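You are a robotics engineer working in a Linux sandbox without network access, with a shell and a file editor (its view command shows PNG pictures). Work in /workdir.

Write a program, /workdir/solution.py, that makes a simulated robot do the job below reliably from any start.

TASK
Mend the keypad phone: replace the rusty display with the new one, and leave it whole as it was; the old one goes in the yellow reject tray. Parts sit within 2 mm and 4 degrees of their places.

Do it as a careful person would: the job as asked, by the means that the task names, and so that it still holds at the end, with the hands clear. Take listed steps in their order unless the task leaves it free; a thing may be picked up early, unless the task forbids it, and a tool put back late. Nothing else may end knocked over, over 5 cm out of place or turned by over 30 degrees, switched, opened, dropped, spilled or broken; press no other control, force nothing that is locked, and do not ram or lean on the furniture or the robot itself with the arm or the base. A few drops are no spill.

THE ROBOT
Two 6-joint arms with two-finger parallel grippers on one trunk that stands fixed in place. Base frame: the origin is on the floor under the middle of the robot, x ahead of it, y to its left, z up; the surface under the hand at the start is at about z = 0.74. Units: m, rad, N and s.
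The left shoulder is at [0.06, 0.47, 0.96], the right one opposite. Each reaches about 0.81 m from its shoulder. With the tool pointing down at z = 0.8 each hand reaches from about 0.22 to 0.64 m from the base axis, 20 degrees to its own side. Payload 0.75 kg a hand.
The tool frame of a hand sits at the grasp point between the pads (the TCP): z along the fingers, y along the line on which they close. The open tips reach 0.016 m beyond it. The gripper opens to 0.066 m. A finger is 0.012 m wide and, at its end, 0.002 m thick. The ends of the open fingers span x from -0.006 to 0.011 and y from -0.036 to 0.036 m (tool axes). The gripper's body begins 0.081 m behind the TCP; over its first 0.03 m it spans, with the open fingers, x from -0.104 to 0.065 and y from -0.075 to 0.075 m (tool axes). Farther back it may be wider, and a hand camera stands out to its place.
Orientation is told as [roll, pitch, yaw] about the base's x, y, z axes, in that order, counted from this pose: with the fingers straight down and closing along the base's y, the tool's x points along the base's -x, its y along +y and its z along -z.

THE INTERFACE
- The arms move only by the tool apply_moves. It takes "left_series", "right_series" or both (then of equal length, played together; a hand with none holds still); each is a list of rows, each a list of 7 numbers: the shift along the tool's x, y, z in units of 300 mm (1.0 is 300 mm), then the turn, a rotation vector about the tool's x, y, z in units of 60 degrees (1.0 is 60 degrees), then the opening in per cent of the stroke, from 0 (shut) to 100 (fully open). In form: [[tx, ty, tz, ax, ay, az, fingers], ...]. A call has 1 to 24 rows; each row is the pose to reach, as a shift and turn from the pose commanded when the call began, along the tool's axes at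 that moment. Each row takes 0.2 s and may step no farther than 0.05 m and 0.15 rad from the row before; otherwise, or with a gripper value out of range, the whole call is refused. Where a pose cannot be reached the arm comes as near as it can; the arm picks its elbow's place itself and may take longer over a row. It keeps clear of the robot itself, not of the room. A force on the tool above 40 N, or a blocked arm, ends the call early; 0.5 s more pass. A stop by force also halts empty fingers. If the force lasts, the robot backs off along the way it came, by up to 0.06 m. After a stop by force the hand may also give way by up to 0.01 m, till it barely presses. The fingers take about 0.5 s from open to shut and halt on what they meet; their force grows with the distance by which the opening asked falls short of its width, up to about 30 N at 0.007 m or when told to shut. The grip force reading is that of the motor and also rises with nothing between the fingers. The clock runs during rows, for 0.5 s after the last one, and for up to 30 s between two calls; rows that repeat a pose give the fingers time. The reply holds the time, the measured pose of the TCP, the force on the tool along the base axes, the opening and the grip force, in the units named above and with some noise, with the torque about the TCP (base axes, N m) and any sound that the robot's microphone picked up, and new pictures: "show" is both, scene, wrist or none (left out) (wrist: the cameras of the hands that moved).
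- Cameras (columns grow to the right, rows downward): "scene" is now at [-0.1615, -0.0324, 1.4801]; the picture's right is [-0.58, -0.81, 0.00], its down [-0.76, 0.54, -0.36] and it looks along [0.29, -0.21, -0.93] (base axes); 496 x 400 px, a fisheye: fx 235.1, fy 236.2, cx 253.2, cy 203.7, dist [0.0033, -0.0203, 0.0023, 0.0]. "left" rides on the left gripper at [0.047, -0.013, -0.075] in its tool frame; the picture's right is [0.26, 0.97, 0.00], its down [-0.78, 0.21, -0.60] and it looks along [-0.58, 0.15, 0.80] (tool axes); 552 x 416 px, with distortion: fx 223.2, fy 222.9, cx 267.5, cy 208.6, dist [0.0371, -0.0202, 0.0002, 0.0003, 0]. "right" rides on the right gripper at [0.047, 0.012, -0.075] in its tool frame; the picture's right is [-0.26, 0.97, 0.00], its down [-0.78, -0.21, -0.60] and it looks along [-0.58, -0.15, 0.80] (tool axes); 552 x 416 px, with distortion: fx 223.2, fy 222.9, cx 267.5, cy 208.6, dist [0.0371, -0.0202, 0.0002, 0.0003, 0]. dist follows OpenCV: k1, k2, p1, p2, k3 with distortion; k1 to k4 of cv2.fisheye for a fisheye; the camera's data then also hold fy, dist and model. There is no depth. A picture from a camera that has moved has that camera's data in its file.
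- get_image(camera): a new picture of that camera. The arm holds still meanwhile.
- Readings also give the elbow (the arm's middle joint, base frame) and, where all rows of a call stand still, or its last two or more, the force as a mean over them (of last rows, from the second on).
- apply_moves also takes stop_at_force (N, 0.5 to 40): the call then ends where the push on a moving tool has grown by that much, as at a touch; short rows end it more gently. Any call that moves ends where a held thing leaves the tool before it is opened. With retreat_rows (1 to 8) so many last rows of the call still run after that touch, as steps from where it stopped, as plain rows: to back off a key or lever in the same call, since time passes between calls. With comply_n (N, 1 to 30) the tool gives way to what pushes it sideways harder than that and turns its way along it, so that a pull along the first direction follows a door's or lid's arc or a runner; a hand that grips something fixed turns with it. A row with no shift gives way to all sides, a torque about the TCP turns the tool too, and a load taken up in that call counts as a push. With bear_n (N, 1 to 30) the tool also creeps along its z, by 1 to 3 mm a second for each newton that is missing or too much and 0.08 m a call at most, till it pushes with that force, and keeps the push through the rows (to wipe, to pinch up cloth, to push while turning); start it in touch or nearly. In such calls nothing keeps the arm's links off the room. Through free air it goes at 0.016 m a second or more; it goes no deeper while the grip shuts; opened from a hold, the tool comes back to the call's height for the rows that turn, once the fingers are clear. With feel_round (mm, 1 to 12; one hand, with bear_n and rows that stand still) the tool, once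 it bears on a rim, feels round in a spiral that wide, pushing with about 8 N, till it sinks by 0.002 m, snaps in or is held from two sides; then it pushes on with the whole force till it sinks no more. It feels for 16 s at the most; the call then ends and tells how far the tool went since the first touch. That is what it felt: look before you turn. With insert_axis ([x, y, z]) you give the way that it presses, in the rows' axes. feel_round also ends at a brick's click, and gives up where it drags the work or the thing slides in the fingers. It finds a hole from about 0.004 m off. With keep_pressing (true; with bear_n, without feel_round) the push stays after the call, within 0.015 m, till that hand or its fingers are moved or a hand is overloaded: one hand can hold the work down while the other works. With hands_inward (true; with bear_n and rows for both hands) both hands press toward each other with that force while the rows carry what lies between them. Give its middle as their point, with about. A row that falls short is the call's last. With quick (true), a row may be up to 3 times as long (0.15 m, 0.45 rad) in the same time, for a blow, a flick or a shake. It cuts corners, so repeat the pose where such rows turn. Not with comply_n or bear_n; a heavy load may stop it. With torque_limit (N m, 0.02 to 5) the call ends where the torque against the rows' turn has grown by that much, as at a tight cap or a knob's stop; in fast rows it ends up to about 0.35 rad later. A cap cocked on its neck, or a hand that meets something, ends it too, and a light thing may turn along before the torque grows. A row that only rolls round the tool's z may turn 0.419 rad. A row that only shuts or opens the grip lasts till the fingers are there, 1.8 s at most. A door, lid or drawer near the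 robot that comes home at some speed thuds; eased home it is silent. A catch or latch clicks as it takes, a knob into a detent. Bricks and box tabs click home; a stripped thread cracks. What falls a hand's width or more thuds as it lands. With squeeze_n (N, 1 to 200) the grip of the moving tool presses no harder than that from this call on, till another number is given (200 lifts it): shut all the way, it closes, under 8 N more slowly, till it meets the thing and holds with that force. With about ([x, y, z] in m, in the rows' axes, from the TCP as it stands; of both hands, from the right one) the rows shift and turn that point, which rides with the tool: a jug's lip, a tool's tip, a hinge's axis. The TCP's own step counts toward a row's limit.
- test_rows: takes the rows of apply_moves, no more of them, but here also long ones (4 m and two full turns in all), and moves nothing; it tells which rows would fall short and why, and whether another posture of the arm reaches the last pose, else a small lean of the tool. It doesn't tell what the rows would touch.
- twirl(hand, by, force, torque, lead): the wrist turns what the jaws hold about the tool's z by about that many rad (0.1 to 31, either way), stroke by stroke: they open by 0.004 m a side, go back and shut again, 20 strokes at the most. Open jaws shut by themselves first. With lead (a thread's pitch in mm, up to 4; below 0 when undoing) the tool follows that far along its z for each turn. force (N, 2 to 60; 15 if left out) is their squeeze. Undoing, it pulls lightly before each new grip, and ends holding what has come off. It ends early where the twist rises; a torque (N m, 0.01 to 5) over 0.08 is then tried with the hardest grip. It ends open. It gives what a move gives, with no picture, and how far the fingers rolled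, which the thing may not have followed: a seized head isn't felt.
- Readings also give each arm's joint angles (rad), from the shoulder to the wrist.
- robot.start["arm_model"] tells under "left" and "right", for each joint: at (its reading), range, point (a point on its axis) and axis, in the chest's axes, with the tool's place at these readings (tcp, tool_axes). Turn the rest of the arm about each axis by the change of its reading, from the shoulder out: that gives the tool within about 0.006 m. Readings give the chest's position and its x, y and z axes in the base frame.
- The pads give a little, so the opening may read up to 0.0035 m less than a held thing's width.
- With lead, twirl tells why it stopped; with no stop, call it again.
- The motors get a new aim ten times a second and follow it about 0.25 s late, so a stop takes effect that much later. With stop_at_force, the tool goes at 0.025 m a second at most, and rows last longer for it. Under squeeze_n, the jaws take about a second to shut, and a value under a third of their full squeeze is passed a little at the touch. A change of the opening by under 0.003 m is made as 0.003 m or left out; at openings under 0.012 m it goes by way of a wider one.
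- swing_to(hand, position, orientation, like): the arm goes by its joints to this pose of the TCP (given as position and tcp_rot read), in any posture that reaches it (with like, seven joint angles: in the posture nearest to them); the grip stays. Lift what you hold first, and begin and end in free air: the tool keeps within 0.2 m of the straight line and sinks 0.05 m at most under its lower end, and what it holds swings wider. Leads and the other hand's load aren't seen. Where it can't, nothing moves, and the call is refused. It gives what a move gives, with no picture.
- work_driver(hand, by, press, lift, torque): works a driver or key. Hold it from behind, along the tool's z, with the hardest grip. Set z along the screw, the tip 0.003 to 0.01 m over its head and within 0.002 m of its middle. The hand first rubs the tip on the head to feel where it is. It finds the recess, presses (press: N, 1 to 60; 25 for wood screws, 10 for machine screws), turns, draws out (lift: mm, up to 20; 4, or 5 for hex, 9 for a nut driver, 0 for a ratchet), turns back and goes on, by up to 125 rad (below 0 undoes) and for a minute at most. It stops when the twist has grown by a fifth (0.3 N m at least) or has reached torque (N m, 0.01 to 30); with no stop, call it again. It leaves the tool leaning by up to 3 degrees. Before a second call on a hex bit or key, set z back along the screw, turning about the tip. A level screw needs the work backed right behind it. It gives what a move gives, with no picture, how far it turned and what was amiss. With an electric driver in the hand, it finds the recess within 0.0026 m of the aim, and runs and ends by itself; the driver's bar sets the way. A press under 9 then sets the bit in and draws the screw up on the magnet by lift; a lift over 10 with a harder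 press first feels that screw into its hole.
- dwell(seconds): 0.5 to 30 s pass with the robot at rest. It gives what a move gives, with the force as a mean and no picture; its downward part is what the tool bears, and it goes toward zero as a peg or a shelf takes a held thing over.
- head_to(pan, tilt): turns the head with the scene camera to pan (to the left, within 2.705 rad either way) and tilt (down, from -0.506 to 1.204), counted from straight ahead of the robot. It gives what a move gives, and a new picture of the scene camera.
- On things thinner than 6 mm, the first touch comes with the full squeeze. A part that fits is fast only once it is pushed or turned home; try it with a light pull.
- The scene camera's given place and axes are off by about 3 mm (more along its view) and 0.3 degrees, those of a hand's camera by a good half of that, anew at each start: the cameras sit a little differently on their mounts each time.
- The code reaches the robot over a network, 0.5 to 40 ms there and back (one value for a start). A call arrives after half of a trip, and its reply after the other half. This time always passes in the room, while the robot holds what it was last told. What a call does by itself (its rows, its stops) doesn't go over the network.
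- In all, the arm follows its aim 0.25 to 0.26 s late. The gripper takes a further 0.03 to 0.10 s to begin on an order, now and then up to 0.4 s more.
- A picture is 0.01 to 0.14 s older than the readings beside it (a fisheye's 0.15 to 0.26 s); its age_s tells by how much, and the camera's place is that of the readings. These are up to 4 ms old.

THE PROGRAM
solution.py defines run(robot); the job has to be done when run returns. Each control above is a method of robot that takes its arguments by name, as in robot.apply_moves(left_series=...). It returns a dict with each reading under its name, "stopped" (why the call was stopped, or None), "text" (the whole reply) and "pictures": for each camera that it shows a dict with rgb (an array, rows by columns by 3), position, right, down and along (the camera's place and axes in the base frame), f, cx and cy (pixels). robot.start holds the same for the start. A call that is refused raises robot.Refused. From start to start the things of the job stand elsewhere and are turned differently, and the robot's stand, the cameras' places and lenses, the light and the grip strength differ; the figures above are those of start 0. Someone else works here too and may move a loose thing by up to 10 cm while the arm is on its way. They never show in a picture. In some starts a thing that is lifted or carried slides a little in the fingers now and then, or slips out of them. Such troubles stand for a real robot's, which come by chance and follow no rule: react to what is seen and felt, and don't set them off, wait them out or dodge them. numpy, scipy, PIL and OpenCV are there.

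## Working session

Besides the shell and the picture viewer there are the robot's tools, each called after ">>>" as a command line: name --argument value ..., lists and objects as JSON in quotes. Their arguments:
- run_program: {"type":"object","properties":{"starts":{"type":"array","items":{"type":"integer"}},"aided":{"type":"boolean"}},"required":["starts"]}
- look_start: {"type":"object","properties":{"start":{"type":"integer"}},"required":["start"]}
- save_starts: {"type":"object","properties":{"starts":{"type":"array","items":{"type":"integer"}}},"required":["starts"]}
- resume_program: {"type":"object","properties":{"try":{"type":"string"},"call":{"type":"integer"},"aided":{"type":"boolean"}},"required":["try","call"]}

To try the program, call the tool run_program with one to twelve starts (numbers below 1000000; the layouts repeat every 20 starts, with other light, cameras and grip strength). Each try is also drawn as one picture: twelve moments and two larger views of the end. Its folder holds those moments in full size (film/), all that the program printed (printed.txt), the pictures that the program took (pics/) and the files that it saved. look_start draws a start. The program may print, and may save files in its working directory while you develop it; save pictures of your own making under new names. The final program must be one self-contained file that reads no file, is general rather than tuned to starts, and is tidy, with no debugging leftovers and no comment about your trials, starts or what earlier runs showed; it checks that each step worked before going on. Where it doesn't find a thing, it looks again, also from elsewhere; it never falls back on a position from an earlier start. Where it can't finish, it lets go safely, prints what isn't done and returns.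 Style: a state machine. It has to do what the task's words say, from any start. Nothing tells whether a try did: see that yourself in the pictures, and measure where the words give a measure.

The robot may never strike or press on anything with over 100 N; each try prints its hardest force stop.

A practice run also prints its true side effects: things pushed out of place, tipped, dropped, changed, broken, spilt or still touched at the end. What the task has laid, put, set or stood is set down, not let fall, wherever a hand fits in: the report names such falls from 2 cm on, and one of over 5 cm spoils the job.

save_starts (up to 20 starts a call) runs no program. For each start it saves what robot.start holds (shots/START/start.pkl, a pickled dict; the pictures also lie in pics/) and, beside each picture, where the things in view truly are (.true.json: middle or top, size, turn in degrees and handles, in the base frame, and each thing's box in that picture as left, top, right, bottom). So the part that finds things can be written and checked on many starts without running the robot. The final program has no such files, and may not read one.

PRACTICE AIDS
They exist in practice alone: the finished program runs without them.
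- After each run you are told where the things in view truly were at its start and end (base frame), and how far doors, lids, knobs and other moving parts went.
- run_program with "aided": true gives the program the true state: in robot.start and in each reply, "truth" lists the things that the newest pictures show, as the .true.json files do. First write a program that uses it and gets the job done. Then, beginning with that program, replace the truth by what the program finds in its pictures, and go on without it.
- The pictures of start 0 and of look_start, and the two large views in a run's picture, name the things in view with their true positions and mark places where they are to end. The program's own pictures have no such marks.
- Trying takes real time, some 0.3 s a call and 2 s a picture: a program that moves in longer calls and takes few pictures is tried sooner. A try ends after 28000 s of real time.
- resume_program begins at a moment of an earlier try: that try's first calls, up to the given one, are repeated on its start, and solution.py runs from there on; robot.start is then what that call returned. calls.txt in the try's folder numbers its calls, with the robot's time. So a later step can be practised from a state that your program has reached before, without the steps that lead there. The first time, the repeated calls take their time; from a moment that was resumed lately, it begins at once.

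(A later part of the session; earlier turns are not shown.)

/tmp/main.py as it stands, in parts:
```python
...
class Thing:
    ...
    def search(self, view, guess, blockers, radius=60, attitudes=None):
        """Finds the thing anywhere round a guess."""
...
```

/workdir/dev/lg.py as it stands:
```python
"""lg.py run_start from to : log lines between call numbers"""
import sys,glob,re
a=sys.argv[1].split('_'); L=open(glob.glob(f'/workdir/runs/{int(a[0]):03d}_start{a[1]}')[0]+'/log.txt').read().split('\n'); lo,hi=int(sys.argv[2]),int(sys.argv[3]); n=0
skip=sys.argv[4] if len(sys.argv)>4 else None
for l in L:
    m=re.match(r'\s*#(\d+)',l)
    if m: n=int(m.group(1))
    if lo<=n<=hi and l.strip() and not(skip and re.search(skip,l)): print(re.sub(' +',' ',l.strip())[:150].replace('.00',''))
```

>>> run_program --starts '[7,2,4,5,6,10,11,12]' --aided true

```text
start 7: the program ran to its end; ended at 681 s after 701 calls; force stops 0; side effects: none; picture: runs/049_start7/film.png
truly, at the start (base frame, m): new display middle [0.426, 0.137, 0.757], turned -100.0 degrees; front shell middle [0.435, -0.11, 0.771], turned -90.0 degrees; battery cover middle [0.435, -0.11, 0.778], turned -90.0 degrees; rejects top [0.374, 0.009, 0.744], turned -84.0 degrees; parts board middle [0.426, 0.137, 0.747], turned -99.0 degrees; parts board middle [0.405, -0.31, 0.747], turned -90.0 degrees; yellow reject tray middle [0.374, 0.009, 0.751], turned -84.0 degrees; leaflet middle [0.661, -0.188, 0.873], turned -89.0 degrees; yellow lead middle [0.339, 0.375, 0.742]; yellow wide plug middle [0.481, 0.396, 0.744], turned -90.0 degrees; orange keypad phone middle [0.596, 0.328, 0.772], turned -90.0 degrees
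truly, at the end (base frame, m): new display middle [0.456, -0.11, 0.771], turned -90.0 degrees; front shell middle [0.435, -0.11, 0.771], turned -90.0 degrees; battery cover middle [0.435, -0.11, 0.778], turned -90.0 degrees; rusty display middle [0.375, 0.011, 0.746], turned -84.0 degrees; rejects top [0.374, 0.009, 0.744], turned -84.0 degrees; yellow lead middle [0.339, 0.375, 0.742]; parts board middle [0.405, -0.31, 0.747], turned -90.0 degrees; yellow wide plug middle [0.481, 0.396, 0.744], turned -90.0 degrees; yellow small plug middle [0.481, 0.354, 0.744], turned -90.0 degrees; brown pin plug middle [0.485, 0.472, 0.744], turned -90.0 degrees; orange keypad phone middle [0.596, 0.328, 0.772], turned -90.0 degrees; parts board middle [0.426, 0.137, 0.747], turned -99.0 degrees; purple phone middle [0.617, 0.416, 0.772], turned -90.0 degrees; green phone middle [0.614, 0.504, 0.772], turned -90.0 degrees; leaflet middle [0.661, -0.188, 0.873], turned -89.0 degrees

start 2: the program ran to its end; ended at 924 s after 861 calls; force stops 0; side effects: none; picture: runs/049_start2/film.png
truly, at the start (base frame, m): new display middle [0.479, 0.134, 0.757], turned -94.0 degrees; front shell middle [0.385, -0.06, 0.771], turned -90.0 degrees; battery cover middle [0.385, -0.06, 0.778], turned -90.0 degrees; rejects top [0.305, 0.13, 0.744], turned -87.0 degrees; yellow reject tray middle [0.305, 0.13, 0.751], turned -87.0 degrees; parts board middle [0.479, 0.134, 0.747], turned -93.0 degrees; parts board middle [0.355, -0.26, 0.747], turned -90.0 degrees; leaflet middle [0.672, 0.06, 0.873], turned -91.0 degrees; yellow small plug middle [0.431, 0.404, 0.744], turned -90.0 degrees; orange keypad phone middle [0.546, 0.378, 0.772], turned -90.0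 degrees; yellow lead middle [0.289, 0.425, 0.742]; yellow wide plug middle [0.431, 0.446, 0.744], turned -90.0 degrees; purple phone middle [0.567, 0.466, 0.772], turned -90.0 degrees; brown pin plug middle [0.435, 0.522, 0.744], turned -90.0 degrees
truly, at the end (base frame, m): new display middle [0.406, -0.06, 0.771], turned -90.0 degrees; phone board middle [0.418, -0.165, 0.75], turned -91.0 degrees; blue battery middle [0.417, -0.278, 0.749], turned -89.0 degrees; front shell middle [0.385, -0.06, 0.771], turned -90.0 degrees; inner chassis middle [0.415, -0.223, 0.754], turned -90.0 degrees; battery cover middle [0.427, -0.341, 0.756], turned -90.0 degrees; rusty display middle [0.307, 0.131, 0.746], turned -87.0 degrees; rejects top [0.305, 0.13, 0.744], turned -87.0 degrees; yellow lead middle [0.289, 0.425, 0.742]; yellow small plug middle [0.431, 0.404, 0.744], turned -90.0 degrees; yellow wide plug middle [0.431, 0.446, 0.744], turned -90.0 degrees; parts board middle [0.356, -0.259, 0.747], turned -90.0 degrees; brown pin plug middle [0.435, 0.522, 0.744], turned -90.0 degrees; orange keypad phone middle [0.546, 0.378, 0.772], turned -90.0 degrees; purple phone middle [0.567, 0.466, 0.772], turned -90.0 degrees; yellow reject tray middle [0.305, 0.13, 0.751], turned -87.0 degrees

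start 4: the program ran to its end; ended at 639 s after 632 calls; force stops 0; side effects: none; picture: runs/049_start4/film.png
truly, at the start (base frame, m): new display middle [0.455, 0.105, 0.757], turned -66.0 degrees; front shell middle [0.385, -0.11, 0.771], turned -90.0 degrees; battery cover middle [0.385, -0.11, 0.778], turned -90.0 degrees; rejects top [0.305, 0.08, 0.744], turned -87.0 degrees; yellow reject tray middle [0.305, 0.08, 0.751], turned -87.0 degrees; parts board middle [0.455, 0.105, 0.747], turned -65.0 degrees; parts board middle [0.355, -0.31, 0.747], turned -90.0 degrees; yellow small plug middle [0.431, 0.354, 0.744], turned -90.0 degrees; yellow lead middle [0.289, 0.375, 0.742]; orange keypad phone middle [0.546, 0.328, 0.772], turned -90.0 degrees; leaflet middle [0.676, -0.044, 0.873], turned -78.0 degrees; yellow wide plug middle [0.431, 0.396, 0.744], turned -90.0 degrees
truly, at the end (base frame, m): new display middle [0.406, -0.11, 0.771], turned -90.0 degrees; front shell middle [0.385, -0.11, 0.771], turned -90.0 degrees; battery cover middle [0.385, -0.11, 0.778], turned -90.0 degrees; rusty display middle [0.307, 0.077, 0.746], turned -87.0 degrees; rejects top [0.305, 0.08, 0.744], turned -87.0 degrees; yellow lead middle [0.289, 0.375, 0.742]; parts board middle [0.355, -0.31, 0.747], turned -90.0 degrees; yellow wide plug middle [0.431, 0.396, 0.744], turned -90.0 degrees; orange keypad phone middle [0.546, 0.328, 0.772], turned -90.0 degrees; purple phone middle [0.567, 0.416, 0.772], turned -90.0 degrees; green phone middle [0.564, 0.504, 0.772], turned -90.0 degrees; yellow reject tray middle [0.305, 0.08, 0.751], turned -87.0 degrees; parts board middle [0.455, 0.105, 0.747], turned -65.0 degrees

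start 5: the program ran to its end; ended at 658 s after 631 calls; force stops 0; side effects: none; picture: runs/049_start5/film.png
truly, at the start (base frame, m): new display middle [0.432, 0.109, 0.757], turned -75.0 degrees; front shell middle [0.385, -0.11, 0.771], turned -90.0 degrees; battery cover middle [0.385, -0.11, 0.778], turned -90.0 degrees; rejects top [0.305, 0.08, 0.744], turned -87.0 degrees; parts board middle [0.355, -0.31, 0.747], turned -90.0 degrees; yellow reject tray middle [0.305, 0.08, 0.751], turned -87.0 degrees; parts board middle [0.432, 0.109, 0.747], turned -74.0 degrees; leaflet middle [0.681, -0.075, 0.873], turned -100.0 degrees; yellow lead middle [0.289, 0.375, 0.742]
truly, at the end (base frame, m): new display middle [0.406, -0.11, 0.771], turned -90.0 degrees; front shell middle [0.385, -0.11, 0.771], turned -90.0 degrees; battery cover middle [0.385, -0.11, 0.778], turned -90.0 degrees; rusty display middle [0.306, 0.081, 0.746], turned -41.0 degrees; rejects top [0.305, 0.08, 0.744], turned -87.0 degrees; yellow lead middle [0.289, 0.375, 0.742]; parts board middle [0.355, -0.31, 0.747], turned -90.0 degrees; orange keypad phone middle [0.546, 0.328, 0.772], turned -90.0 degrees; purple phone middle [0.567, 0.416, 0.772], turned -90.0 degrees; green phone middle [0.564, 0.504, 0.772], turned -90.0 degrees; parts board middle [0.432, 0.109, 0.747], turned -74.0 degrees; yellow reject tray middle [0.305, 0.08, 0.751], turned -87.0 degrees

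start 6: the program ran to its end; ended at 711 s after 717 calls; force stops 0; side effects: none; picture: runs/049_start6/film.png
truly, at the start (base frame, m): new display middle [0.429, 0.104, 0.757], turned -92.0 degrees; front shell middle [0.385, -0.11, 0.771], turned -90.0 degrees; battery cover middle [0.385, -0.11, 0.778], turned -90.0 degrees; rejects top [0.305, 0.08, 0.744], turned -87.0 degrees; yellow reject tray middle [0.305, 0.08, 0.751], turned -87.0 degrees; parts board middle [0.355, -0.31, 0.747], turned -90.0 degrees; parts board middle [0.429, 0.104, 0.747], turned -91.0 degrees; leaflet middle [0.612, -0.177, 0.873], turned -89.0 degrees; yellow lead middle [0.289, 0.375, 0.742]
truly, at the end (base frame, m): new display middle [0.406, -0.11, 0.771], turned -90.0 degrees; front shell middle [0.385, -0.11, 0.771], turned -90.0 degrees; battery cover middle [0.385, -0.11, 0.778], turned -91.0 degrees; rusty display middle [0.31, 0.078, 0.746], turned -87.0 degrees; rejects top [0.306, 0.076, 0.744], turned -87.0 degrees; yellow lead middle [0.289, 0.375, 0.742]; parts board middle [0.355, -0.31, 0.747], turned -90.0 degrees; yellow wide plug middle [0.431, 0.396, 0.744], turned -90.0 degrees; orange keypad phone middle [0.546, 0.328, 0.772], turned -90.0 degrees; purple phone middle [0.567, 0.416, 0.772], turned -90.0 degrees; green phone middle [0.564, 0.504, 0.772], turned -90.0 degrees; parts board middle [0.429, 0.104, 0.747], turned -91.0 degrees; yellow reject tray middle [0.306, 0.076, 0.751], turned -87.0 degrees; leaflet middle [0.612, -0.177, 0.873], turned -89.0 degrees

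start 10: the program ran to its end; ended at 695 s after 700 calls; force stops 0; side effects: none; picture: runs/049_start10/film.png
truly, at the start (base frame, m): new display middle [0.443, 0.103, 0.757], turned -95.0 degrees; front shell middle [0.385, -0.11, 0.771], turned -90.0 degrees; battery cover middle [0.385, -0.11, 0.778], turned -90.0 degrees; rejects top [0.305, 0.08, 0.744], turned -87.0 degrees; yellow reject tray middle [0.305, 0.08, 0.751], turned -87.0 degrees; parts board middle [0.443, 0.103, 0.747], turned -94.0 degrees; parts board middle [0.355, -0.31, 0.747], turned -90.0 degrees; leaflet middle [0.61, -0.123, 0.873], turned -90.0 degrees; yellow small plug middle [0.431, 0.354, 0.744], turned -90.0 degrees; yellow lead middle [0.289, 0.375, 0.742]; orange keypad phone middle [0.546, 0.328, 0.772], turned -90.0 degrees; yellow wide plug middle [0.431, 0.396, 0.744], turned -90.0 degrees; purple phone middle [0.567, 0.416, 0.772], turned -90.0 degrees
truly, at the end (base frame, m): new display middle [0.406, -0.11, 0.771], turned -90.0 degrees; front shell middle [0.385, -0.11, 0.771], turned -90.0 degrees; battery cover middle [0.385, -0.11, 0.778], turned -90.0 degrees; rusty display middle [0.304, 0.079, 0.746], turned -41.0 degrees; rejects top [0.305, 0.08, 0.744], turned -87.0 degrees; yellow lead middle [0.289, 0.375, 0.742]; parts board middle [0.355, -0.31, 0.747], turned -90.0 degrees; orange keypad phone middle [0.546, 0.328, 0.772], turned -90.0 degrees; purple phone middle [0.567, 0.416, 0.772], turned -90.0 degrees; green phone middle [0.564, 0.504, 0.772], turned -90.0 degrees; yellow reject tray middle [0.305, 0.08, 0.751], turned -87.0 degrees; parts board middle [0.443, 0.103, 0.747], turned -94.0 degrees; leaflet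 middle [0.61, -0.123, 0.873], turned -90.0 degrees

start 11: the program ran to its end; ended at 754 s after 744 calls; force stops 0; side effects: none; picture: runs/049_start11/film.png
truly, at the start (base frame, m): new display middle [0.459, 0.013, 0.757], turned -121.0 degrees; front shell middle [0.385, -0.11, 0.771], turned -90.0 degrees; battery cover middle [0.385, -0.11, 0.778], turned -90.0 degrees; rejects top [0.305, 0.08, 0.744], turned -87.0 degrees; yellow reject tray middle [0.305, 0.08, 0.751], turned -87.0 degrees; parts board middle [0.355, -0.31, 0.747], turned -90.0 degrees; parts board middle [0.459, 0.013, 0.747], turned -120.0 degrees; yellow small plug middle [0.431, 0.354, 0.744], turned -90.0 degrees; yellow lead middle [0.289, 0.375, 0.742]; orange keypad phone middle [0.546, 0.328, 0.772], turned -90.0 degrees; yellow wide plug middle [0.431, 0.396, 0.744], turned -90.0 degrees; leaflet middle [0.7, -0.053, 0.873], turned -85.0 degrees
truly, at the end (base frame, m): new display middle [0.406, -0.11, 0.771], turned -90.0 degrees; front shell middle [0.385, -0.11, 0.771], turned -90.0 degrees; battery cover middle [0.385, -0.11, 0.778], turned -90.0 degrees; rusty display middle [0.313, 0.078, 0.746], turned -87.0 degrees; rejects top [0.306, 0.078, 0.744], turned -87.0 degrees; yellow lead middle [0.289, 0.375, 0.742]; parts board middle [0.355, -0.31, 0.747], turned -90.0 degrees; yellow small plug middle [0.431, 0.354, 0.744], turned -90.0 degrees; orange keypad phone middle [0.546, 0.328, 0.772], turned -90.0 degrees; purple phone middle [0.567, 0.416, 0.772], turned -90.0 degrees; green phone middle [0.564, 0.504, 0.772], turned -90.0 degrees; yellow reject tray middle [0.306, 0.078, 0.751], turned -87.0 degrees

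start 12: the program ran to its end; ended at 627 s after 616 calls; force stops 0; side effects: none; picture: runs/049_start12/film.png
truly, at the start (base frame, m): new display middle [0.426, 0.072, 0.757], turned -83.0 degrees; front shell middle [0.385, -0.11, 0.771], turned -90.0 degrees; battery cover middle [0.385, -0.11, 0.778], turned -90.0 degrees; rejects top [0.305, 0.08, 0.744], turned -87.0 degrees; yellow reject tray middle [0.305, 0.08, 0.751], turned -87.0 degrees; parts board middle [0.426, 0.072, 0.747], turned -82.0 degrees; parts board middle [0.355, -0.31, 0.747], turned -90.0 degrees; leaflet middle [0.652, -0.067, 0.873], turned -79.0 degrees; yellow small plug middle [0.431, 0.354, 0.744], turned -90.0 degrees; orange keypad phone middle [0.546, 0.328, 0.772], turned -90.0 degrees; yellow lead middle [0.289, 0.375, 0.742]; yellow wide plug middle [0.431, 0.396, 0.744], turned -90.0 degrees
truly, at the end (base frame, m): new display middle [0.406, -0.11, 0.771], turned -90.0 degrees; front shell middle [0.385, -0.11, 0.771], turned -90.0 degrees; battery cover middle [0.385, -0.11, 0.778], turned -90.0 degrees; rusty display middle [0.308, 0.079, 0.746], turned -87.0 degrees; rejects top [0.305, 0.08, 0.744], turned -87.0 degrees; yellow lead middle [0.289, 0.375, 0.742]; parts board middle [0.355, -0.31, 0.747], turned -90.0 degrees; orange keypad phone middle [0.546, 0.328, 0.772], turned -90.0 degrees; purple phone middle [0.567, 0.416, 0.772], turned -90.0 degrees; green phone middle [0.564, 0.504, 0.772], turned -90.0 degrees; yellow reject tray middle [0.305, 0.08, 0.751], turned -87.0 degrees; parts board middle [0.426, 0.072, 0.747], turned -82.0 degrees
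```

```bash
cd /workdir; python3 dev/sm.py 49; python3 dev/lg.py 49_2 0 2000 '^(move|steer|open|seen|--|level|square)' | cut -c1-130 | head -120
```

```text
049_2  cov:<SHIFT [70.  3.]>L bat:L cha:L boa:L rus:L<SHIFT [-44. -37.]>L<lost sight of reject tray>#228LL new:<SHIFT [31. 85.]><other hand's camera does not show >#304LIg boa:SLSL<SLIP>#452SLSLSLS<fingers do not get round it>#564SLSLS<fingers do not get round it>#644S<fingers do not get round it>#660SLSLSLSLSLSL END#858 !!!!
049_4  cov:<SHIFT [ 22. -54.]>L<lost sight of rails>#53SL bat:L cha:L boa:L rus:<SHIFT [ 54. -66.]>L<lost sight of reject tray>#225LL new:<SHIFT [26. 80.]><other hand's camera does not show >#299LIg boa:Ig cha:<SHIFT [-55. -17.]><it lies otherwise than it seemed>#441IgP bat:Ig cov:<SHIFT [25. 82.]><lost sight of cover>#548IgP END#629 
049_5  cov:<SHIFT [ -9. -93.]>L<lost sight of rails>#59L bat:L cha:L boa:L rus:<SHIFT [ 56. -31.]>L<lost sight of reject tray>#216LL new:<SHIFT [ 15. -77.]><other hand's camera does not show >#279LIg<SLIP>#367 boa:Ig cha:<SHIFT [  4. -62.]><lost sight of chassis>#425IgP bat:Ig cov:<SHIFT [ 42. -57.]><lost sight of cover>#546IgP END#628 
049_6  cov:<SHIFT [ -0. -93.]>L<lost sight of rails>#55L bat:L cha:L boa:L rus:<SHIFT [ 45. -27.]>L<lost sight of reject tray>#218L<SLIP>#225L new:<SHIFT [69. 34.]><other hand's camera does not show >#286LIg boa:Ig cha:<SHIFT [-82.  20.]><lost sight of chassis>#436IgP bat:Ig cov:<SHIFT [28. 50.]><lost sight of cover>#584IgP END#714 
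049_7  cov:<SHIFT [-72. -41.]>L<lost sight of rails>#61L bat:L cha:L boa:L rus:<SHIFT [-87.  22.]>L<lost sight of reject tray>#217LL new:<SHIFT [59. 35.]>LIg boa:Ig cha:<SHIFT [ 27. -66.]><it lies otherwise than it seemed>#446IgP bat:Ig cov:<SHIFT [-62. -67.]><lost sight of cover>#596IgP END#698 
049_10  cov:<SHIFT [-68.  52.]>L<lost sight of rails>#52L bat:L cha:L boa:L rus:<SHIFT [-54.   8.]>L<lost sight of reject tray>#232L<lost sight of rusty display>#260L new:<SHIFT [50. 81.]><other hand's camera does not show >#315LIg boa:Ig cha:<SHIFT [80. 24.]><lost sight of chassis>#473IgP bat:Ig cov:<SHIFT [-63.  56.]><lost sight of cover>#614IgP END#697 
049_11  cov:<SHIFT [24. 63.]>L<lost sight of rails>#54SL bat:L<SLIP>#119L cha:L boa:L rus:<SHIFT [  7. -61.]>L<lost sight of reject tray>#268LL<SLIP>#320L new:<SHIFT [-2. 70.]><other hand's camera does not show >#366LIg boa:Ig cha:<SHIFT [ 56. -70.]><lost sight of chassis>#522IgP bat:Ig cov:<SHIFT [ 42. -51.]><lost sight of cover>#657IgP END#741 
049_12  cov:<SHIFT [42. 63.]>L<lost sight of rails>#46SL bat:L cha:L boa:L rus:<SHIFT [ 45. -23.]>L<lost sight of reject tray>#205LL new:<SHIFT [55. -8.]>LIg boa:Ig cha:<SHIFT [ 11. -51.]><it lies otherwise than it seemed>#408IgP bat:Ig cov:<SHIFT [-12. -98.]><lost sight of cover>#521IgP END#613 
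#0 == survey cover > rails
move [-2.48 0.73 -0.52 | -4 5 2] f [-2.1 -4. -0.9]
#7 cover ok 1/186/0.9 n4 [381.58 -68.75 769.96 | 17 52 -38] T[385 -60] z770 y0 t0
level right [4.13 -1.39 0 | -18 -52 0] trim [ 22. -10. 24. -56. -29. 40.]
move [1.02 -0.72 -0.47 | -1 -1 3] f [ 2.6 3.4 -0.9]
#9 cover ok 1/162/0.9 n1 [386.51 -70.21 768.25 | -5 3 -33] T[385 -60] z770 y0 t0
square right [386.51 -70.21 768.25 | -5 3 -33] -> [386.04 -69.71 768.25 | -5 3 -16] trim [ 22. -10. 25. -56. -30. 23.]
move [-1.13 -0.06 -0.44 | 2 0 -1] f [-2.5 -2.9 -0.1]
#11 jig ok 1/205/0.9 n2 [385.05 -70.51 739.55 | -30 -1 -17] T[385 -60] z766 y0 t0
level right [-0.08 3.01 0.45 | 30 1 0] trim [ 14. -27. 55. -34. -66. 6.]
#11 == look cover > rails
move [0.87 -0.10 -0.05 | 3 -5 -1] f [-0.5 1.1 -2.4]
move [-2.15 -0.80 -0.24 | 2 1 0] f [-1.5 -0.6 -0.1]
#16 rails ok 1/152/0.9 n1 [351.18 -268.47 738.49 | -2 -3 -14]
move [-0.24 -0.18 -0.03 | -2 -2 3] f [-3.3 -3.8 0.1]
#18 cover ok 1/186/0.9 n4 [385.60 -67.18 769.96 | -10 12 -19] T[385 -60] z770 y0 t0
#18 == pick cover > rails
plan right 0 [350 -349.43 753.68 | -2 -3 -14]
open 61.0 -> 61.0 [359.97 -67.02 850.91 | -2 -4 -14] f [ 2.2 2.1 -0.4]
move [-0.44 -0.32 0.09 | -3 0 3] f [-2.4 -3.1 0.8]
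#21 cover ok 1/186/0.9 n1 [385.10 -66.71 770.41 | -2 5 -18] T[385 -60] z770 y0 t0
move [-0.13 0.20 0.19 | -3 3 -4] f [0.2 0.6 0.3]
#23 cover ok 1/186/0.9 n1 [384.88 -66.55 770.59 | 4 3 -18] T[385 -60] z770 y0 t0
move [-0.77 -0.67 -1.95 | 0 0 1] f [-0.7 -1.3 1.4]
#25 cover ok 1/184/0.9 n1 [384.75 -66.34 770.48 | 7 -0 -16] T[385 -60] z770 y0 t0
steer [0.31 0.43 0.89 | -10 9 -0] f [-3.5 -3.3 1.1]
#27 cover ok 1/181/0.9 n1 [384.76 -66.13 770.70 | 8 -1 -16] T[385 -60] z770 y0 t0
steer [0.41 0.33 0.69 | -11 9 -0] f [-3.1 -2.7 -0.9]
#29 cover ok 1/181/0.9 n1 [384.77 -66.09 770.77 | 10 -1 -16] T[385 -60] z770 y0 t0
move [0.39 0.31 -0.21 | -1 2 -0] f [ 2.7 3.9 -1.5]
#31 cover ok 1/180/0.9 n1 [384.58 -66.33 770.57 | 12 -0 -17] T[385 -60] z770 y0 t0
seen cover pick [0.14 0.31 0.03 | 12 5 2] 0.97
open 0 -> 48.8 [367.14 -65.95 775.64 | 8 1 -15] f [0.7 2. 0.4]
#33 cover ok 1/162/0.9 n1 [384.78 -66.30 770.56 | 10 -1 -17] T[385 -60] z770 y0 t0
-- lift
## heard: pop
move [0.19 0.45 -0.70 | -0 -1 -1] f [ 0.7 0.9 -2.3]
move [-0.35 -0.65 -1.09 | -5 5 -1] f [-0.2 0.2 -2.5]
PRINT belief: SHIFT [70. 3.]
#35 == lay cover > rails
move [0.26 -1.04 -1.15 | 1 -3 -2] f [ 1. 0. -2.7]
move [0.08 0.81 0.93 | 1 1 -1] f [ 3.4 1.2 -1. ]
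#38 cover ok 1/162/0.9 n1 [419.80 -345.36 799.58 | 3 -1 -16] T[ 425 -341] z802 y0 t0
-- touch_down
move [-0.33 -0.48 -0.32 | 1 -2 0] f [ 0. -0.3 -0.2]
steer [-1.61 -1.64 -1.05 | -7 6 -5] f [-0.5 0.5 0.9]
steer [-0.90 0.14 -0.03 | -7 7 -4] f [-2.5 -1. 0.3]
steer [-0.85 0.23 -0.39 | -8 11 -5] f [-1.2 -0.9 0.3]
steer [-0.57 -0.26 0.05 | -8 12 -5] f [-2.1 0.5 0.6]
steer [0.06 -0.20 -0.27 | -8 9 -4] f [-1.4 -0.2 0.5]
steer [0.27 -0.10 0.94 | -8 9 -3] f [-1.7 -0.3 2.9]
steer [0.69 0.12 2.06 | -7 7 1] f [-2.6 -0.6 7.8]
-- release
open 61.0 -> 61.0 [402.76 -345.55 757.29 | -9 8 -11] f [ 1.2 -0.3 -0.9]
move [-0.54 -0.71 -0.56 | -1 1 -4] f [-0.6 0.4 -2.1]
#48 == look cover > rails
move [0.17 -0.18 -0.72 | -2 3 1] f [ 0. -0.1 -1.5]
#50 cover ok 1/186/0.9 n11 [419.81 -346.93 745.28 | 3 149 -15] T[ 426 -342] z740 y0 t8
#51 rails ok 0.62/66/0.5 n3 [411.07 -265.29 738.78 | -3 -4 -10]
#51 == look battery > rails
move [-1.84 0.95 0.34 | 3 1 -1] f [-2.1 -2.9 0.4]
#53 battery ok 0.97/118/0.9 n2 [368.96 -67.10 777.65 | 12 0 -15] T[369 -60] z778 y0 t0
#53 == pick battery > rails
plan right 0 [410.80 -286.25 753.84 | -3 -4 -10]
open 42.0 -> 42.0 [353.57 -65.91 828.50 | 5 1 -19] f [ 1.3 1.3 -1. ]
move [-0.15 -0.24 -0.17 | -4 0 -1] f [-2.1 -2.9 1.1]
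#56 battery ok 0.97/118/0.9 n1 [368.87 -66.35 777.84 | 11 3 -14] T[369 -60] z778 y0 t0
move [0.24 -0.42 0.07 | 0 -2 -2] f [-0.9 0.2 1.6]
#58 battery ok 0.97/118/0.9 n1 [368.58 -66.14 778.27 | 11 -0 -14] T[369 -60] z778 y0 t0
move [-0.30 0.49 0.03 | -0 4 -3] f [-2.9 -2.8 0.7]
#60 battery ok 0.97/118/0.8 n1 [368.67 -66.14 778.51 | 11 -1 -13] T[369 -60] z778 y0 t0
steer [-0 0.67 0.43 | -1 4 -6] f [-2.6 -3. 0.1]
#62 battery ok 0.97/117/0.8 n1 [368.72 -66.06 778.59 | 11 -2 -13] T[369 -60] z778 y0 t0
seen battery pick [0.06 -0.15 -0.12 | 12 6 -1] 0.99
open 0 -> 32.9 [369.73 -65.75 780.58 | 10 -1 -17] f [ 1.7 1.1 -1. ]
#64 battery ok 1/96/0.9 n1 [369.63 -65.71 778.54 | 10 -7 -17] T[370 -60] z778 y0 t0
-- lift
move [-0.34 -0.42 -1.71 | -3 2 -0] f [-0.2 0.7 -1.4]
move [0.25 -0.07 -0.73 | -2 0 -3] f [ 0.8 1. -3.1]
#66 == lay battery > rails
move [-0.80 -0.77 -1.10 | -4 4 -1] f [-0.4 -0.1 -1.9]
move [1.11 -0.88 0.41 | 1 -1 0] f [ 3.5 1.9 -2.5]
#69 battery ok 0.80/97/0.7 n1 [411.34 -287.25 799.16 | 1 0 -10] T[ 416 -282] z801 y0 t0
#69 rails ok 0.77/47/0.6 n1 [409.93 -265.51 739.57 | -6 -4 -13]
-- touch_down
move [-0.11 0.23 0.11 | -0 -3 3] f [0.2 0.9 1.3]
steer [-0.35 0.13 -0.14 | -0 -1 3] f [0.7 0.4 0.9]
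steer [-0.57 -0.16 -0.28 | -0 -1 3] f [1.1 0.1 0.8]
steer [-1.06 0.47 -0.52 | 0 -3 3] f [0.4 0. 0.5]
steer [-1.40 0.35 -0.20 | -0 -1 5] f [ 0.9 -0.4 0.1]
steer [-0.64 -0.39 0.12 | -3 4 5] f [-2.1 -1.2 0.3]
steer [-0.99 -0.43 0.05 | -5 8 5] f [-2.1 -1.2 1.3]
steer [0.13 -0.09 0.09 | -5 8 5] f [-2.4 -1.4 1.3]
steer [0.11 0.12 -0.16 | -5 9 5] f [-2.1 0.4 0.4]
steer [0.30 0.12 -0.22 | -7 10 3] f [-1.9 -1.2 0.4]
steer [0.49 0.24 0.51 | -5 10 3] f [-2. -1. 1.2]
steer [0.29 0.45 -0.22 | -7 11 4] f [-2.8 -0.9 1.8]
steer [0.71 0.57 1.19 | -5 8 8] f [-3.2 -1.5 3.8]
steer [2.73 1.34 2.26 | 0 -2 10] f [-1.5 0.2 14.7]
-- release
open 42.0 -> 42.0 [411.20 -285.96 746.55 | -1 6 -5] f [-0.3 -0.6 -0.8]
move [-1.31 -0.43 -0.68 | -1 5 1] f [ 0.1 -1.1 -1.3]
#85 == look battery > rails
move [0.05 0.25 -0.33 | -0 0 -4] f [ 2.7 0.9 -2.2]
#87 battery ok 0.97/118/0.9 n3 [412.36 -286.17 743.65 | 1 6 -4] T[ 417 -280] z746 y0 t0
#88 rails ok 0.62/76/0.5 n1 [410.64 -265.04 739.55 | -11 -1 -7]
#88 == look chassis > rails
move [-0.85 -0.37 0.12 | -1 -2 -1] f [-0.3 0. -2.4]
move [-1.10 0.55 -0.05 | 1 3 1] f [-2.8 -3.6 -0.5]
#91 chassis ok 1/200/0.9 n3 [385.92 -67.16 772.24 | 5 -3 -19] T[386 -60] z773 y0 t0
#91 == pick chassis > rails
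plan right 0 [410.88 -229.87 754.16 | -11 -1 -7]
open 55.0 -> 54.9 [359.17 -66.28 850.98 | 3 3 -17] f [2.2 3.1 1.3]
move [-0.52 -1.39 -0.24 | -1 5 5] f [-2.7 -2.4 0.8]
#94 chassis ok 1/204/0.9 n1 [385.49 -66.11 772.77 | 5 -2 -17] T[386 -60] z773 y0 t0
move [-0.41 -0.37 -0.02 | -0 -1 4] f [-0.9 0.3 1.1]
#96 chassis ok 1/204/0.9 n1 [385.42 -66.10 773.40 | 4 -3 -17] T[386 -60] z773 y0 t0
move [2.02 1.18 1.89 | 4 -8 -6] f [-1.3 -1.9 0.4]
#98 chassis ok 0.98/204/0.9 n1 [385.28 -66.07 773.44 | 7 -2 -16] T[386 -60] z773 y0 t0
steer [-1.90 -0.49 -1.75 | 2 -8 -6] f [1.6 1.1 0.4]Traceback (most recent call last):
  File "/workdir/dev/lg.py", line 8, in <module>
    if lo<=n<=hi and l.strip() and not(skip and re.search(skip,l)): print(re.sub(' +',' ',l.strip())[:150].replace('.00',''))
                                                                    ~~~~~^^^^^^^^^^^^^^^^^^^^^^^^^^^^^^^^^^^^^^^^^^^^^^^^^^^^
BrokenPipeError: [Errno 32] Broken pipe
```

View /workdir/runs/049_start2/film.png

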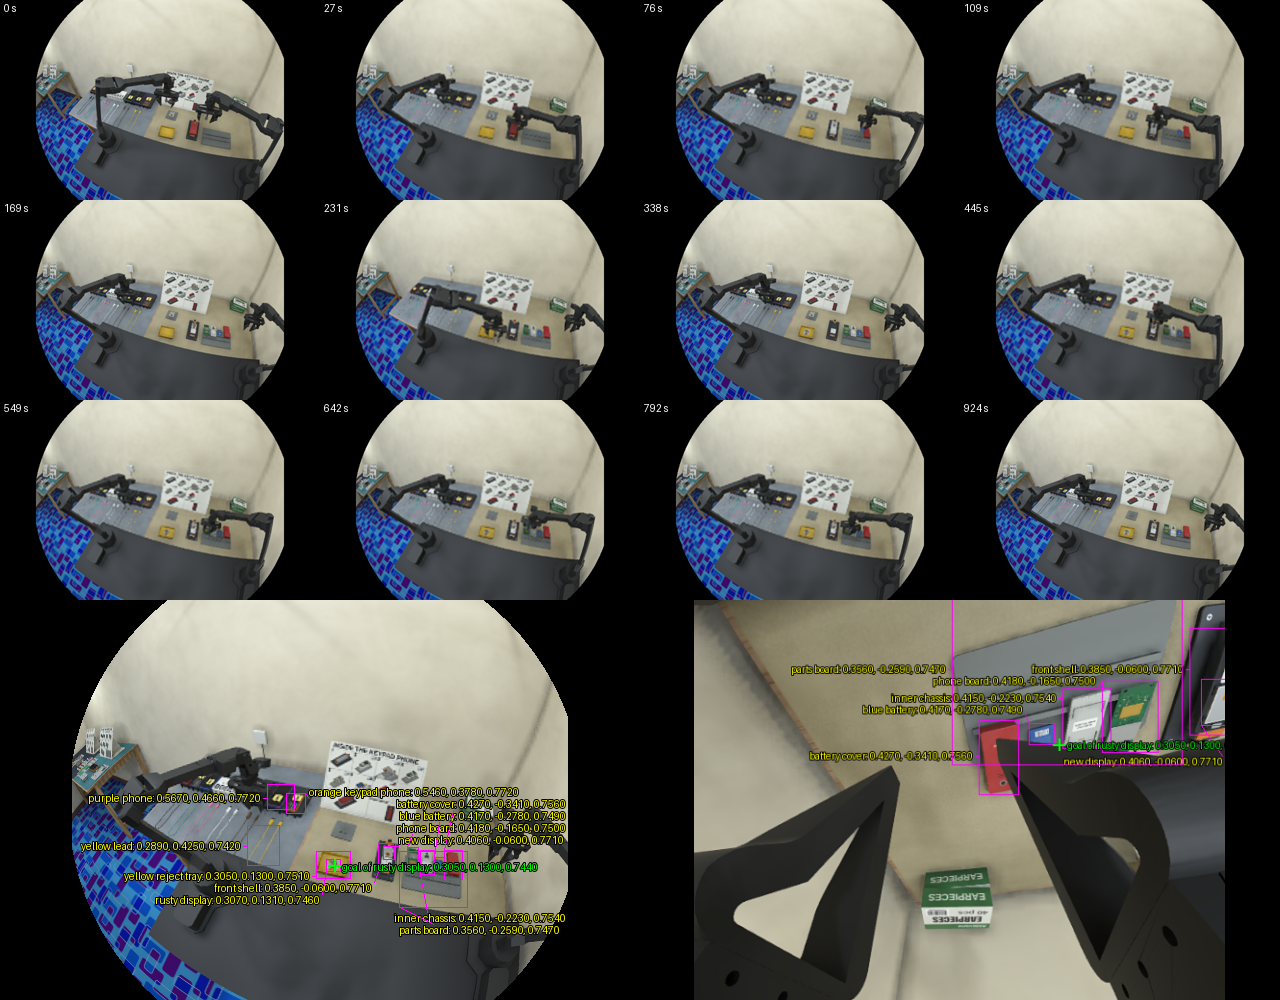

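```bash
cd /workdir; python3 - <<'E'
import glob,re,numpy as np
for name in('rails','reject tray','jig'):
    s=[];
    for f in glob.glob('runs/04[3-6]_start*/printed.txt'):
        for l in open(f):
            m=re.match(r'\s*#(\d+) '+name+r' ok ([\d.]+)/(\d+)/([\d.]+)',l)
            if m: s.append((float(m[2]),int(m[3]),float(m[4]),f[5:17],m[1]))
    a=np.array([x[:3] for x in s]); print(name,len(a),np.percentile(a[:,0],[0,.5,1,2,5,10,50]),np.percentile(a[:,2],[0,1,5,50]))
    print(sorted(s)[:12])
E
cat src/c_view.py | sed -n 1,164p
```

```text
# ---------------------------------------------------------------- seeing

# score: the share of the edge points in view that were found; count: how many were in view;
# firm: the same share for the body's ends or its sides, whichever did worse
Fit = namedtuple("Fit", "body pose cov score count firm")


class View:
    """One picture and the pose of the camera that took it."""

    def __init__(self, picture, pose):
        self.picture, self.pose = picture, pose
        rgb = picture["rgb"].astype(np.float32)
        self.rgb = rgb * (150 / max(np.percentile(rgb, 75), 40))
        self.hidden = np.zeros(rgb.shape[:2], np.uint8)

    def project(self, points):
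        """Pixel coordinates of points in the base frame."""
        picture, k = self.picture, self.picture["dist"]
        local = apply(inv(self.pose), points)
        xy = local[..., :2] / np.maximum(local[..., 2:], 1.0)
        r2 = np.sum(xy ** 2, axis=-1, keepdims=True) + 1e-12
        if picture["model"] == "fisheye":
            angle = np.arctan(np.sqrt(r2))
            xy = xy * angle * np.polyval([*k[::-1], 1], angle ** 2) / np.sqrt(r2)
        else:
            r2, skew = np.minimum(r2, 3.0), np.array([k[3], k[2]])
            gain = np.polyval([k[4], k[1], k[0], 1], r2) + 2 * (xy @ skew)[..., None]
            xy = xy * gain + r2 * skew
        return xy * [picture["f"], picture["fy"]] + [picture["cx"], picture["cy"]]

    def hide(self, points):
        """Marks what lies behind the hull of these points as hidden."""
        hull = cv2.convexHull(np.clip(self.project(points), -3000, 3000).astype(np.int32))
        cv2.fillConvexPoly(self.hidden, hull, 1)
        cv2.polylines(self.hidden, [hull], True, 1, 9)

    def shows(self, pixels):
        rows, columns = self.hidden.shape
        inside = np.all((pixels > 3) & (pixels < [columns - 4, rows - 4]), axis=-1)
        u, v = np.moveaxis(np.clip(pixels, 0, [columns - 1, rows - 1]).astype(int), -1, 0)
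        return inside & (self.hidden[v, u] == 0)

    def sample(self, pixels, blur=0.0):
        rgb = cv2.GaussianBlur(self.rgb, (0, 0), blur) if blur else self.rgb
        return cv2.remap(rgb, pixels.astype(np.float32), None, cv2.INTER_LINEAR,
                         borderMode=cv2.BORDER_REPLICATE)

    def visible(self, body, pose, blockers=()):
        """The edge points of a body that should show; blockers are (solids, pose) pairs."""
        edges, eye = body.edges, self.pose[:3, 3]
        points = apply(pose, edges[:, POINT])
        toward = np.sum(edges[:, OUTWARD] * (apply(inv(pose), eye) - edges[:, POINT]), axis=1)
        keep = self.shows(self.project(points)) & (toward * edges[:, FACING] >= 0)
        for solids, place in [(body.solids, pose), *blockers]:
            local = apply(inv(place), points)
            ray = apply(inv(place), eye) - local + 1e-9
            for box in solids:
                ends = np.array([(box[0::2] - local) / ray, (box[1::2] - local) / ray])
                enter, leave = ends.min(axis=0).max(axis=1), ends.max(axis=0).min(axis=1)
                keep &= ~((enter < leave) & (leave > 0) & (enter < 1))
        return edges[keep]

    def seek(self, edges, pose, reach):
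        """Seeks each edge point across its edge: where it is, the normal, and a weight."""
        pixels = self.project(apply(pose, edges[:, POINT]))
        along, out = (self.project(apply(pose, edges[:, POINT] + 0.1 * edges[:, way])) - pixels
                      for way in (TANGENT, OUTWARD))
        along /= norm(along, axis=1, keepdims=True) + 1e-9
        normal = along[:, ::-1] * [1, -1]
        normal *= np.sign(np.sum(normal * out, axis=1, keepdims=True))
        steps = np.arange(-reach - 2, reach + 2.01, 0.5)
        across = pixels[:, None] + normal[:, None] * steps[:, None]
        profile = np.mean([self.sample(across + k * along[:, None]) for k in (-1.2, 0, 1.2)], 0)
        fall = -2 * gaussian_filter1d(profile, 1.4, axis=1, order=1, mode="nearest")
        fall = np.where(edges[:, [COLOUR]] == ANY, norm(fall, axis=2) / np.sqrt(3),
                        np.einsum("nsc,nc->ns", fall, MIXES[edges[:, COLOUR].astype(int)]))
        before, here, after = fall[:, :-2], fall[:, 1:-1], fall[:, 2:]
        steps = steps[1:-1]
        peaks = (here >= before) & (here > after) & (here > 2.5) & (np.abs(steps) <= reach)
        merit = peaks * np.sqrt(np.abs(here)) * np.exp(-0.5 * (steps / (0.8 * reach)) ** 2)
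        best = np.arange(len(edges)), merit.argmax(axis=1)
        bend = np.minimum(before[best] - 2 * here[best] + after[best], -1e-6)
        shift = steps[best[1]] + 0.5 * np.clip(0.5 * (before - after)[best] / bend, -0.5, 0.5)
        weight = (merit[best] > 0) * np.clip(here[best] / 12, 0.2, 1)
        return pixels + normal * shift[:, None], normal, weight

    def fit(self, body, guess, cov, blockers=(), reach=8.0):
        """The body's most likely pose, given a guess and its covariance (own axes)."""
        change, prior = np.zeros(6), inv(cov)
        probes = np.diag([1e-3] * 3 + [1e-5] * 3)
        for reach in np.geomspace(reach, 2, 3 + int(reach / 3)):
            edges = self.visible(body, guess @ twist(change), blockers)
            if len(edges) < 15:
                return Fit(body, guess, cov, 0.0, len(edges), 0.0)
            found, normal, weight = self.seek(edges, guess @ twist(change), reach)

            def misses(vector):
                pixels = self.project(apply(guess @ twist(vector), edges[:, POINT]))
                return np.sum((pixels - found) * normal, axis=1)

            miss = misses(change)
            jacobian = np.transpose([(misses(change + p) - miss) / p.sum() for p in probes])
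            for scale in np.maximum(reach / np.arange(2, 6), 0.5):
                trust = weight / (1 + (miss / scale) ** 2) ** 2 / max(reach / 3, 1) ** 2
                information = jacobian.T @ (jacobian * trust[:, None]) + prior
                change = change - solve(information, jacobian.T @ (trust * miss) + prior @ change)
                miss = misses(change)
        hits, sides = (np.abs(miss) < 1) & (weight > 0), np.abs(edges[:, OUTWARD][:, :2])
        return Fit(body, guess @ twist(change), inv(information), hits.mean(), len(edges),
                   np.min(hits @ sides / (sides.sum(axis=0) + 5)))

    def laid_on(self, plane, size, cell):
        """The picture laid on a grid in this pose's x-y plane: colours, and where they hold."""
        pixels = self.project(apply(plane, lattice(size, cell)))
        per_cell = cell * self.picture["f"] / norm((self.pose - plane)[:3, 3])
        return self.sample(pixels, 0.4 * per_cell), self.shows(pixels)

    def sweep(self, body, floor, tilt, radius, cell, swing, count):
        """Tries a tilted body at all places and headings on a floor; gives the best poses."""
        edges = body.edges[body.edges[:, FACING] <= 0]
        edges = edges[::1 + len(edges) // 80]
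        points = apply(tilt, [edges[:, POINT] + step for step in
                              (0, 0.1 * edges[:, TANGENT], 0.1 * edges[:, OUTWARD])])
        raised = frame(z=np.median(points[0, :, 2]))
        eye = apply(inv(floor @ raised), self.pose[:3, 3])
        extent = norm(edges[:, :2], axis=1).max()
        inner, margin = int(radius / cell), int(1.2 * extent / cell) + 2
        rgb, valid = self.laid_on(floor @ raised, inner + margin, cell)
        answers = {}
        for colour in set(edges[:, COLOUR]):
            fall = -np.array(np.gradient(rgb @ MIXES[int(colour)]))
            fall *= valid / (norm(fall, axis=0) + 3)
            for way in range(16):
                match = fall[0] * np.cos(way * np.pi / 8) + fall[1] * np.sin(way * np.pi / 8)
                match = np.maximum(match, -match * (colour == ANY)).astype(np.float32) ** 3
                answers[colour, way] = match + cv2.dilate(match, np.ones((3, 3), np.uint8))
        pace = min(1.5 * cell / extent, 0.15)
        yaws = pace * np.arange(-int(swing / pace), int(swing / pace) + 1)
        size = 2 * inner + 1
        scores = np.zeros((len(yaws), size, size), np.float32)
        for score, yaw in zip(scores, yaws):
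            rays = apply(inv(raised) @ frame(yaw=yaw), points) - eye
            spots, along, out = eye[:2] - rays[..., :2] * eye[2] / rays[..., 2:]
            normal = (along - spots)[:, ::-1] * [1, -1]
            normal *= np.sign(np.sum(normal * (out - spots), axis=1, keepdims=True))
            ways = np.rint(np.arctan2(normal[:, 1], normal[:, 0]) * 8 / np.pi).astype(int) % 16
            cells = np.clip(np.rint(spots / cell).astype(int) + margin, 0, 2 * margin)
            for (i, j), colour, way in zip(cells, edges[:, COLOUR], ways):
                score += answers[colour, way][i:i + size, j:j + size]
        found, near = [], int(0.3 * extent / cell) + 1
        for _ in range(count):
            k, i, j = np.unravel_index(scores.argmax(), scores.shape)
            pose = floor @ frame(cell * (i - inner), cell * (j - inner), yaw=yaws[k]) @ tilt
            found.append((scores[k, i, j] / len(edges), body, pose))
            alike = np.cos(yaws - yaws[k]) > 0
            scores[alike, max(i - near, 0):i + near + 1, max(j - near, 0):j + near + 1] = 0
        return found


def camera_pose(picture):
    return from_axes([picture["right"], picture["down"], picture["along"]], picture["position"])
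Traceback (most recent call last):
  File "<stdin>", line 8, in <module>
IndexError: too many indices for array: array is 1-dimensional, but 2 were indexed
```

```bash
cd /workdir; grep -m3 rails runs/045_start72/printed.txt; python3 - <<'E'
import glob,re,numpy as np
for name in('rails','reject tray','jig'):
    s=[];
    for f in glob.glob('runs/04[3-6]_start*/printed.txt'):
        for l in open(f):
            m=re.search(r'#(\d+) +'+name+r' +ok +([\d.]+)/(\d+)/([\d.]+)',l)
            if m: s.append((float(m[2]),int(m[3]),float(m[4]),f[5:17],m[1]))
    if not s: continue
    a=np.array([x[:3] for x in s]); print(name,len(a),np.percentile(a[:,0],[0,.5,1,2,5,10,50]),np.percentile(a[:,2],[0,1,5,50]))
    print(sorted(s)[:12])
E
cat dev/lg.py; grep -n "RAILS" -B1 -A10 src/b_shapes.py
```

```text
"""lg.py run_start from to : log lines between call numbers"""
import sys,glob,re
a=sys.argv[1].split('_'); L=open(glob.glob(f'/workdir/runs/{int(a[0]):03d}_start{a[1]}')[0]+'/log.txt').read().split('\n'); lo,hi=int(sys.argv[2]),int(sys.argv[3]); n=0
skip=sys.argv[4] if len(sys.argv)>4 else None
for l in L:
    m=re.match(r'\s*#(\d+)',l)
    if m: n=int(m.group(1))
    if lo<=n<=hi and l.strip() and not(skip and re.search(skip,l)): print(re.sub(' +',' ',l.strip())[:150].replace('.00',''))
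61-     (-87, 87, -41, 41, 0.3, 6.2), (-45.5, -7, -18.3, 18.3, 29, 32.5)])
62:RAILS = shape(
63-    [slab(150, 250, 4, GREY, 10, 3.3)],
64-    [(-74, 74, -124, 124, 0.3, 3.7), (-22, -14, -113, 113, 4, 15), (14, 22, -113, 113, 4, 15)])
65-TRAY = shape(
66-    [slab(90, 110, 22, YELLOW, 10, 2)],
67-    [(-44, 44, -54, 54, 0.5, 3.7), (-44, -42, -54, 54, 4, 21), (42, 44, -54, 54, 4, 21),
68-     (-44, 44, -54, -52, 4, 21), (-44, 44, 52, 54, 4, 21)])
69-
70-COVER = shape(
71-    [slab(116, 50, 15.5, RED, 5, 2), ring(38.4, 0, 15.5, 5.56, NOT_RED, 40)],
72-    [(-57.5, 57.5, -24.5, 24.5, 0, 15)])grep: runs/045_start72/printed.txt: No such file or directory
```

```bash
cd /workdir; python3 - <<'E'
import glob,re,numpy as np
for name in('rails','reject tray','jig'):
    s=[];
    for f in glob.glob('runs/04[3-6]_start*/log.txt'):
        for l in open(f):
            m=re.search(r'#(\d+) +'+name+r' +ok +([\d.]+)/(\d+)/([\d.]+)',l)
            if m: s.append((float(m[2]),int(m[3]),float(m[4]),f[5:17],m[1]))
    if not s: continue
    a=np.array([x[:3] for x in s]); print(name,len(a),np.percentile(a[:,0],[0,.5,1,2,5,10,50]),np.percentile(a[:,2],[0,1,5,50]))
    print(sorted(s)[:12])
E
sed -n 1,60p src/b_shapes.py; ls runs/049_start2/pics | head -40 | tail -20
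```

```text
rails 279 [0.7    0.7495 0.7878 0.84   0.888  0.96   1.    ] [0.    0.278 0.5   0.8  ]
[(0.7, 47, 0.2, '046_start1/l', '869'), (0.73, 84, 0.2, '046_start1/l', '820'), (0.78, 97, 0.4, '046_start7/l', '228'), (0.79, 96, 0.4, '046_start1/l', '1090'), (0.8, 136, 0.3, '046_start9/l', '949'), (0.84, 58, 0.4, '046_start5/l', '313'), (0.84, 121, 0.7, '043_start67/', '69'), (0.85, 33, 0.6, '046_start13/', '958'), (0.85, 81, 0.7, '046_start13/', '160'), (0.86, 145, 0.6, '046_start13/', '689'), (0.86, 146, 0.5, '046_start1/l', '923'), (0.87, 53, 0.7, '046_start13/', '540')]
reject tray 115 [0.64   0.6856 0.7242 0.764  0.877  0.94   1.    ] [0.   0.3  0.67 0.9 ]
[(0.64, 76, 0.3, '043_start64/', '167'), (0.72, 90, 0.4, '043_start63/', '168'), (0.75, 84, 0.3, '044_start79/', '177'), (0.8, 66, 0.0, '046_start5/l', '356'), (0.85, 137, 0.7, '044_start75/', '143'), (0.87, 138, 0.8, '045_start87/', '151'), (0.88, 144, 0.6, '043_start64/', '147'), (0.92, 99, 0.7, '044_start76/', '225'), (0.92, 136, 0.8, '044_start72/', '149'), (0.93, 135, 0.8, '043_start62/', '141'), (0.93, 135, 0.8, '045_start67/', '142'), (0.94, 127, 0.9, '046_start7/l', '344')]
jig 3878 [0.71 0.82 0.83 0.88 0.95 0.96 0.99] [0.  0.  0.7 0.9]
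[(0.71, 62, 0.6, '046_start9/l', '716'), (0.78, 67, 0.0, '046_start9/l', '822'), (0.78, 92, 0.5, '045_start67/', '477'), (0.79, 86, 0.7, '046_start9/l', '808'), (0.8, 87, 0.7, '046_start9/l', '796'), (0.8, 92, 0.2, '043_start63/', '387'), (0.81, 62, 0.0, '046_start9/l', '804'), (0.81, 62, 0.7, '046_start9/l', '772'), (0.81, 63, 0.0, '046_start9/l', '812'), (0.81, 64, 0.0, '046_start9/l', '790'), (0.81, 64, 0.0, '046_start9/l', '816'), (0.81, 84, 0.2, '046_start9/l', '858')]

# ---------------------------------------------------------------- what things look like

# An edge is told by the mix of red, green and blue that is stronger on its inner side.
# At an edge of the kind ANY, any change of colour will do.
BRIGHT, DARK, PALE, RED, NOT_RED, GREEN, BLUE, ORANGE, YELLOW, GREY, ANY = range(11)
MIXES = np.array([(.33, .34, .33), (-.33, -.34, -.33), (0, .2, .8), (1, -.5, -.5),
                  (-1, .5, .5), (-.8, 1, -.2), (-1, 0, 1), (1, 0, -1), (.5, .5, -1),
                  (-.9, -.3, .6), (0, .2, .8)], np.float32)

# Columns of a table of edge points. FACING is 1 where the point only shows if the side
# face beside it is turned to the camera, -1 where it only shows if it is not, else 0.
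POINT, TANGENT, OUTWARD, COLOUR, FACING = slice(0, 3), slice(3, 6), slice(6, 9), 9, 10

# edges: the table of edge points; solids: boxes (x0, x1, y0, y1, z0, z1) that hide things
Shape = namedtuple("Shape", "edges solids")


def line(start, end, outward, colour, pace=2.0, facing=0):
    start, run = np.array(start, float), np.subtract(end, start)
    count = max(1, round(norm(run) / pace))
    points = start + np.outer((np.arange(count) + 0.5) / count, run)
    return np.c_[points, np.tile(np.r_[run / norm(run), outward, colour, facing], (count, 1))]


def ring(x, y, z, radius, colour, count=12):
    angles = (np.arange(count) + 0.5) * 2 * np.pi / count
    outward = np.c_[np.cos(angles), np.sin(angles), np.zeros(count)]
    return np.c_[[x, y, z] + radius * outward, np.cross([0, 0, 1], outward), outward,
                 np.tile([colour, 0], (count, 1))]


def patch(x0, x1, half, z, colour, corner=1.0, sides="near far left right", **options):
    """The rim of a level rectangle that reaches from -half to half in y."""
    rims = {"near": ((x0, corner - half, z), (x0, half - corner, z), (-1, 0, 0)),
            "far": ((x1, corner - half, z), (x1, half - corner, z), (1, 0, 0)),
            "left": ((x0 + corner, half, z), (x1 - corner, half, z), (0, 1, 0)),
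            "right": ((x0 + corner, -half, z), (x1 - corner, -half, z), (0, -1, 0))}
    return np.vstack([line(*rims[side], colour, **options) for side in sides.split()])


def slab(length, width, height, colour, corner, pace):
    """The outline of an upright box: the foot of its seen faces, the top of the others."""
    return np.vstack([patch(-length / 2, length / 2, width / 2, z, colour, corner,
                            pace=pace, facing=facing) for z, facing in ((0, 1), (height, -1))])


def shape(edges, solids=()):
    return Shape(np.vstack(edges), np.reshape(solids, (-1, 6)).astype(float))


# The jig with the phone's front shell and keypad in it; its frame sits on the table.
JIG = shape(
    [slab(176, 84, 6.5, DARK, 7, 2.5),
     patch(-69.3, -58.4, 17, 29.1, ORANGE), patch(58.4, 69.3, 17, 29.1, ORANGE),
     *(ring(x, y, 6.5, 3.35, BRIGHT) for x in (-76.4, 76.4) for y in (-32.2, 32.2)),
     patch(-46.4, -6.2, 19.1, 32.9, BRIGHT, 4),
     *(ring(-26.24 + 7.01 * i, 12.03 * j, 32.9, 1.43, DARK, 4)
       for i in range(-2, 3) for j in (-1, 0, 1))],
    [(-57, 57, -24, 24, 26, 29.5), (-69, 69, -16.8, 16.8, 7, 28), (70, 96, -9, 9, 18, 38),
018_right.json
018_right.png
021_right.json
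021_right.png
024_right.json
024_right.png
026_right.json
026_right.png
029_right.json
029_right.png
031_right.json
031_right.png
033_right.json
033_right.png
035_right.json
035_right.png
037_right.json
037_right.png
044_right.json
044_right.png
```

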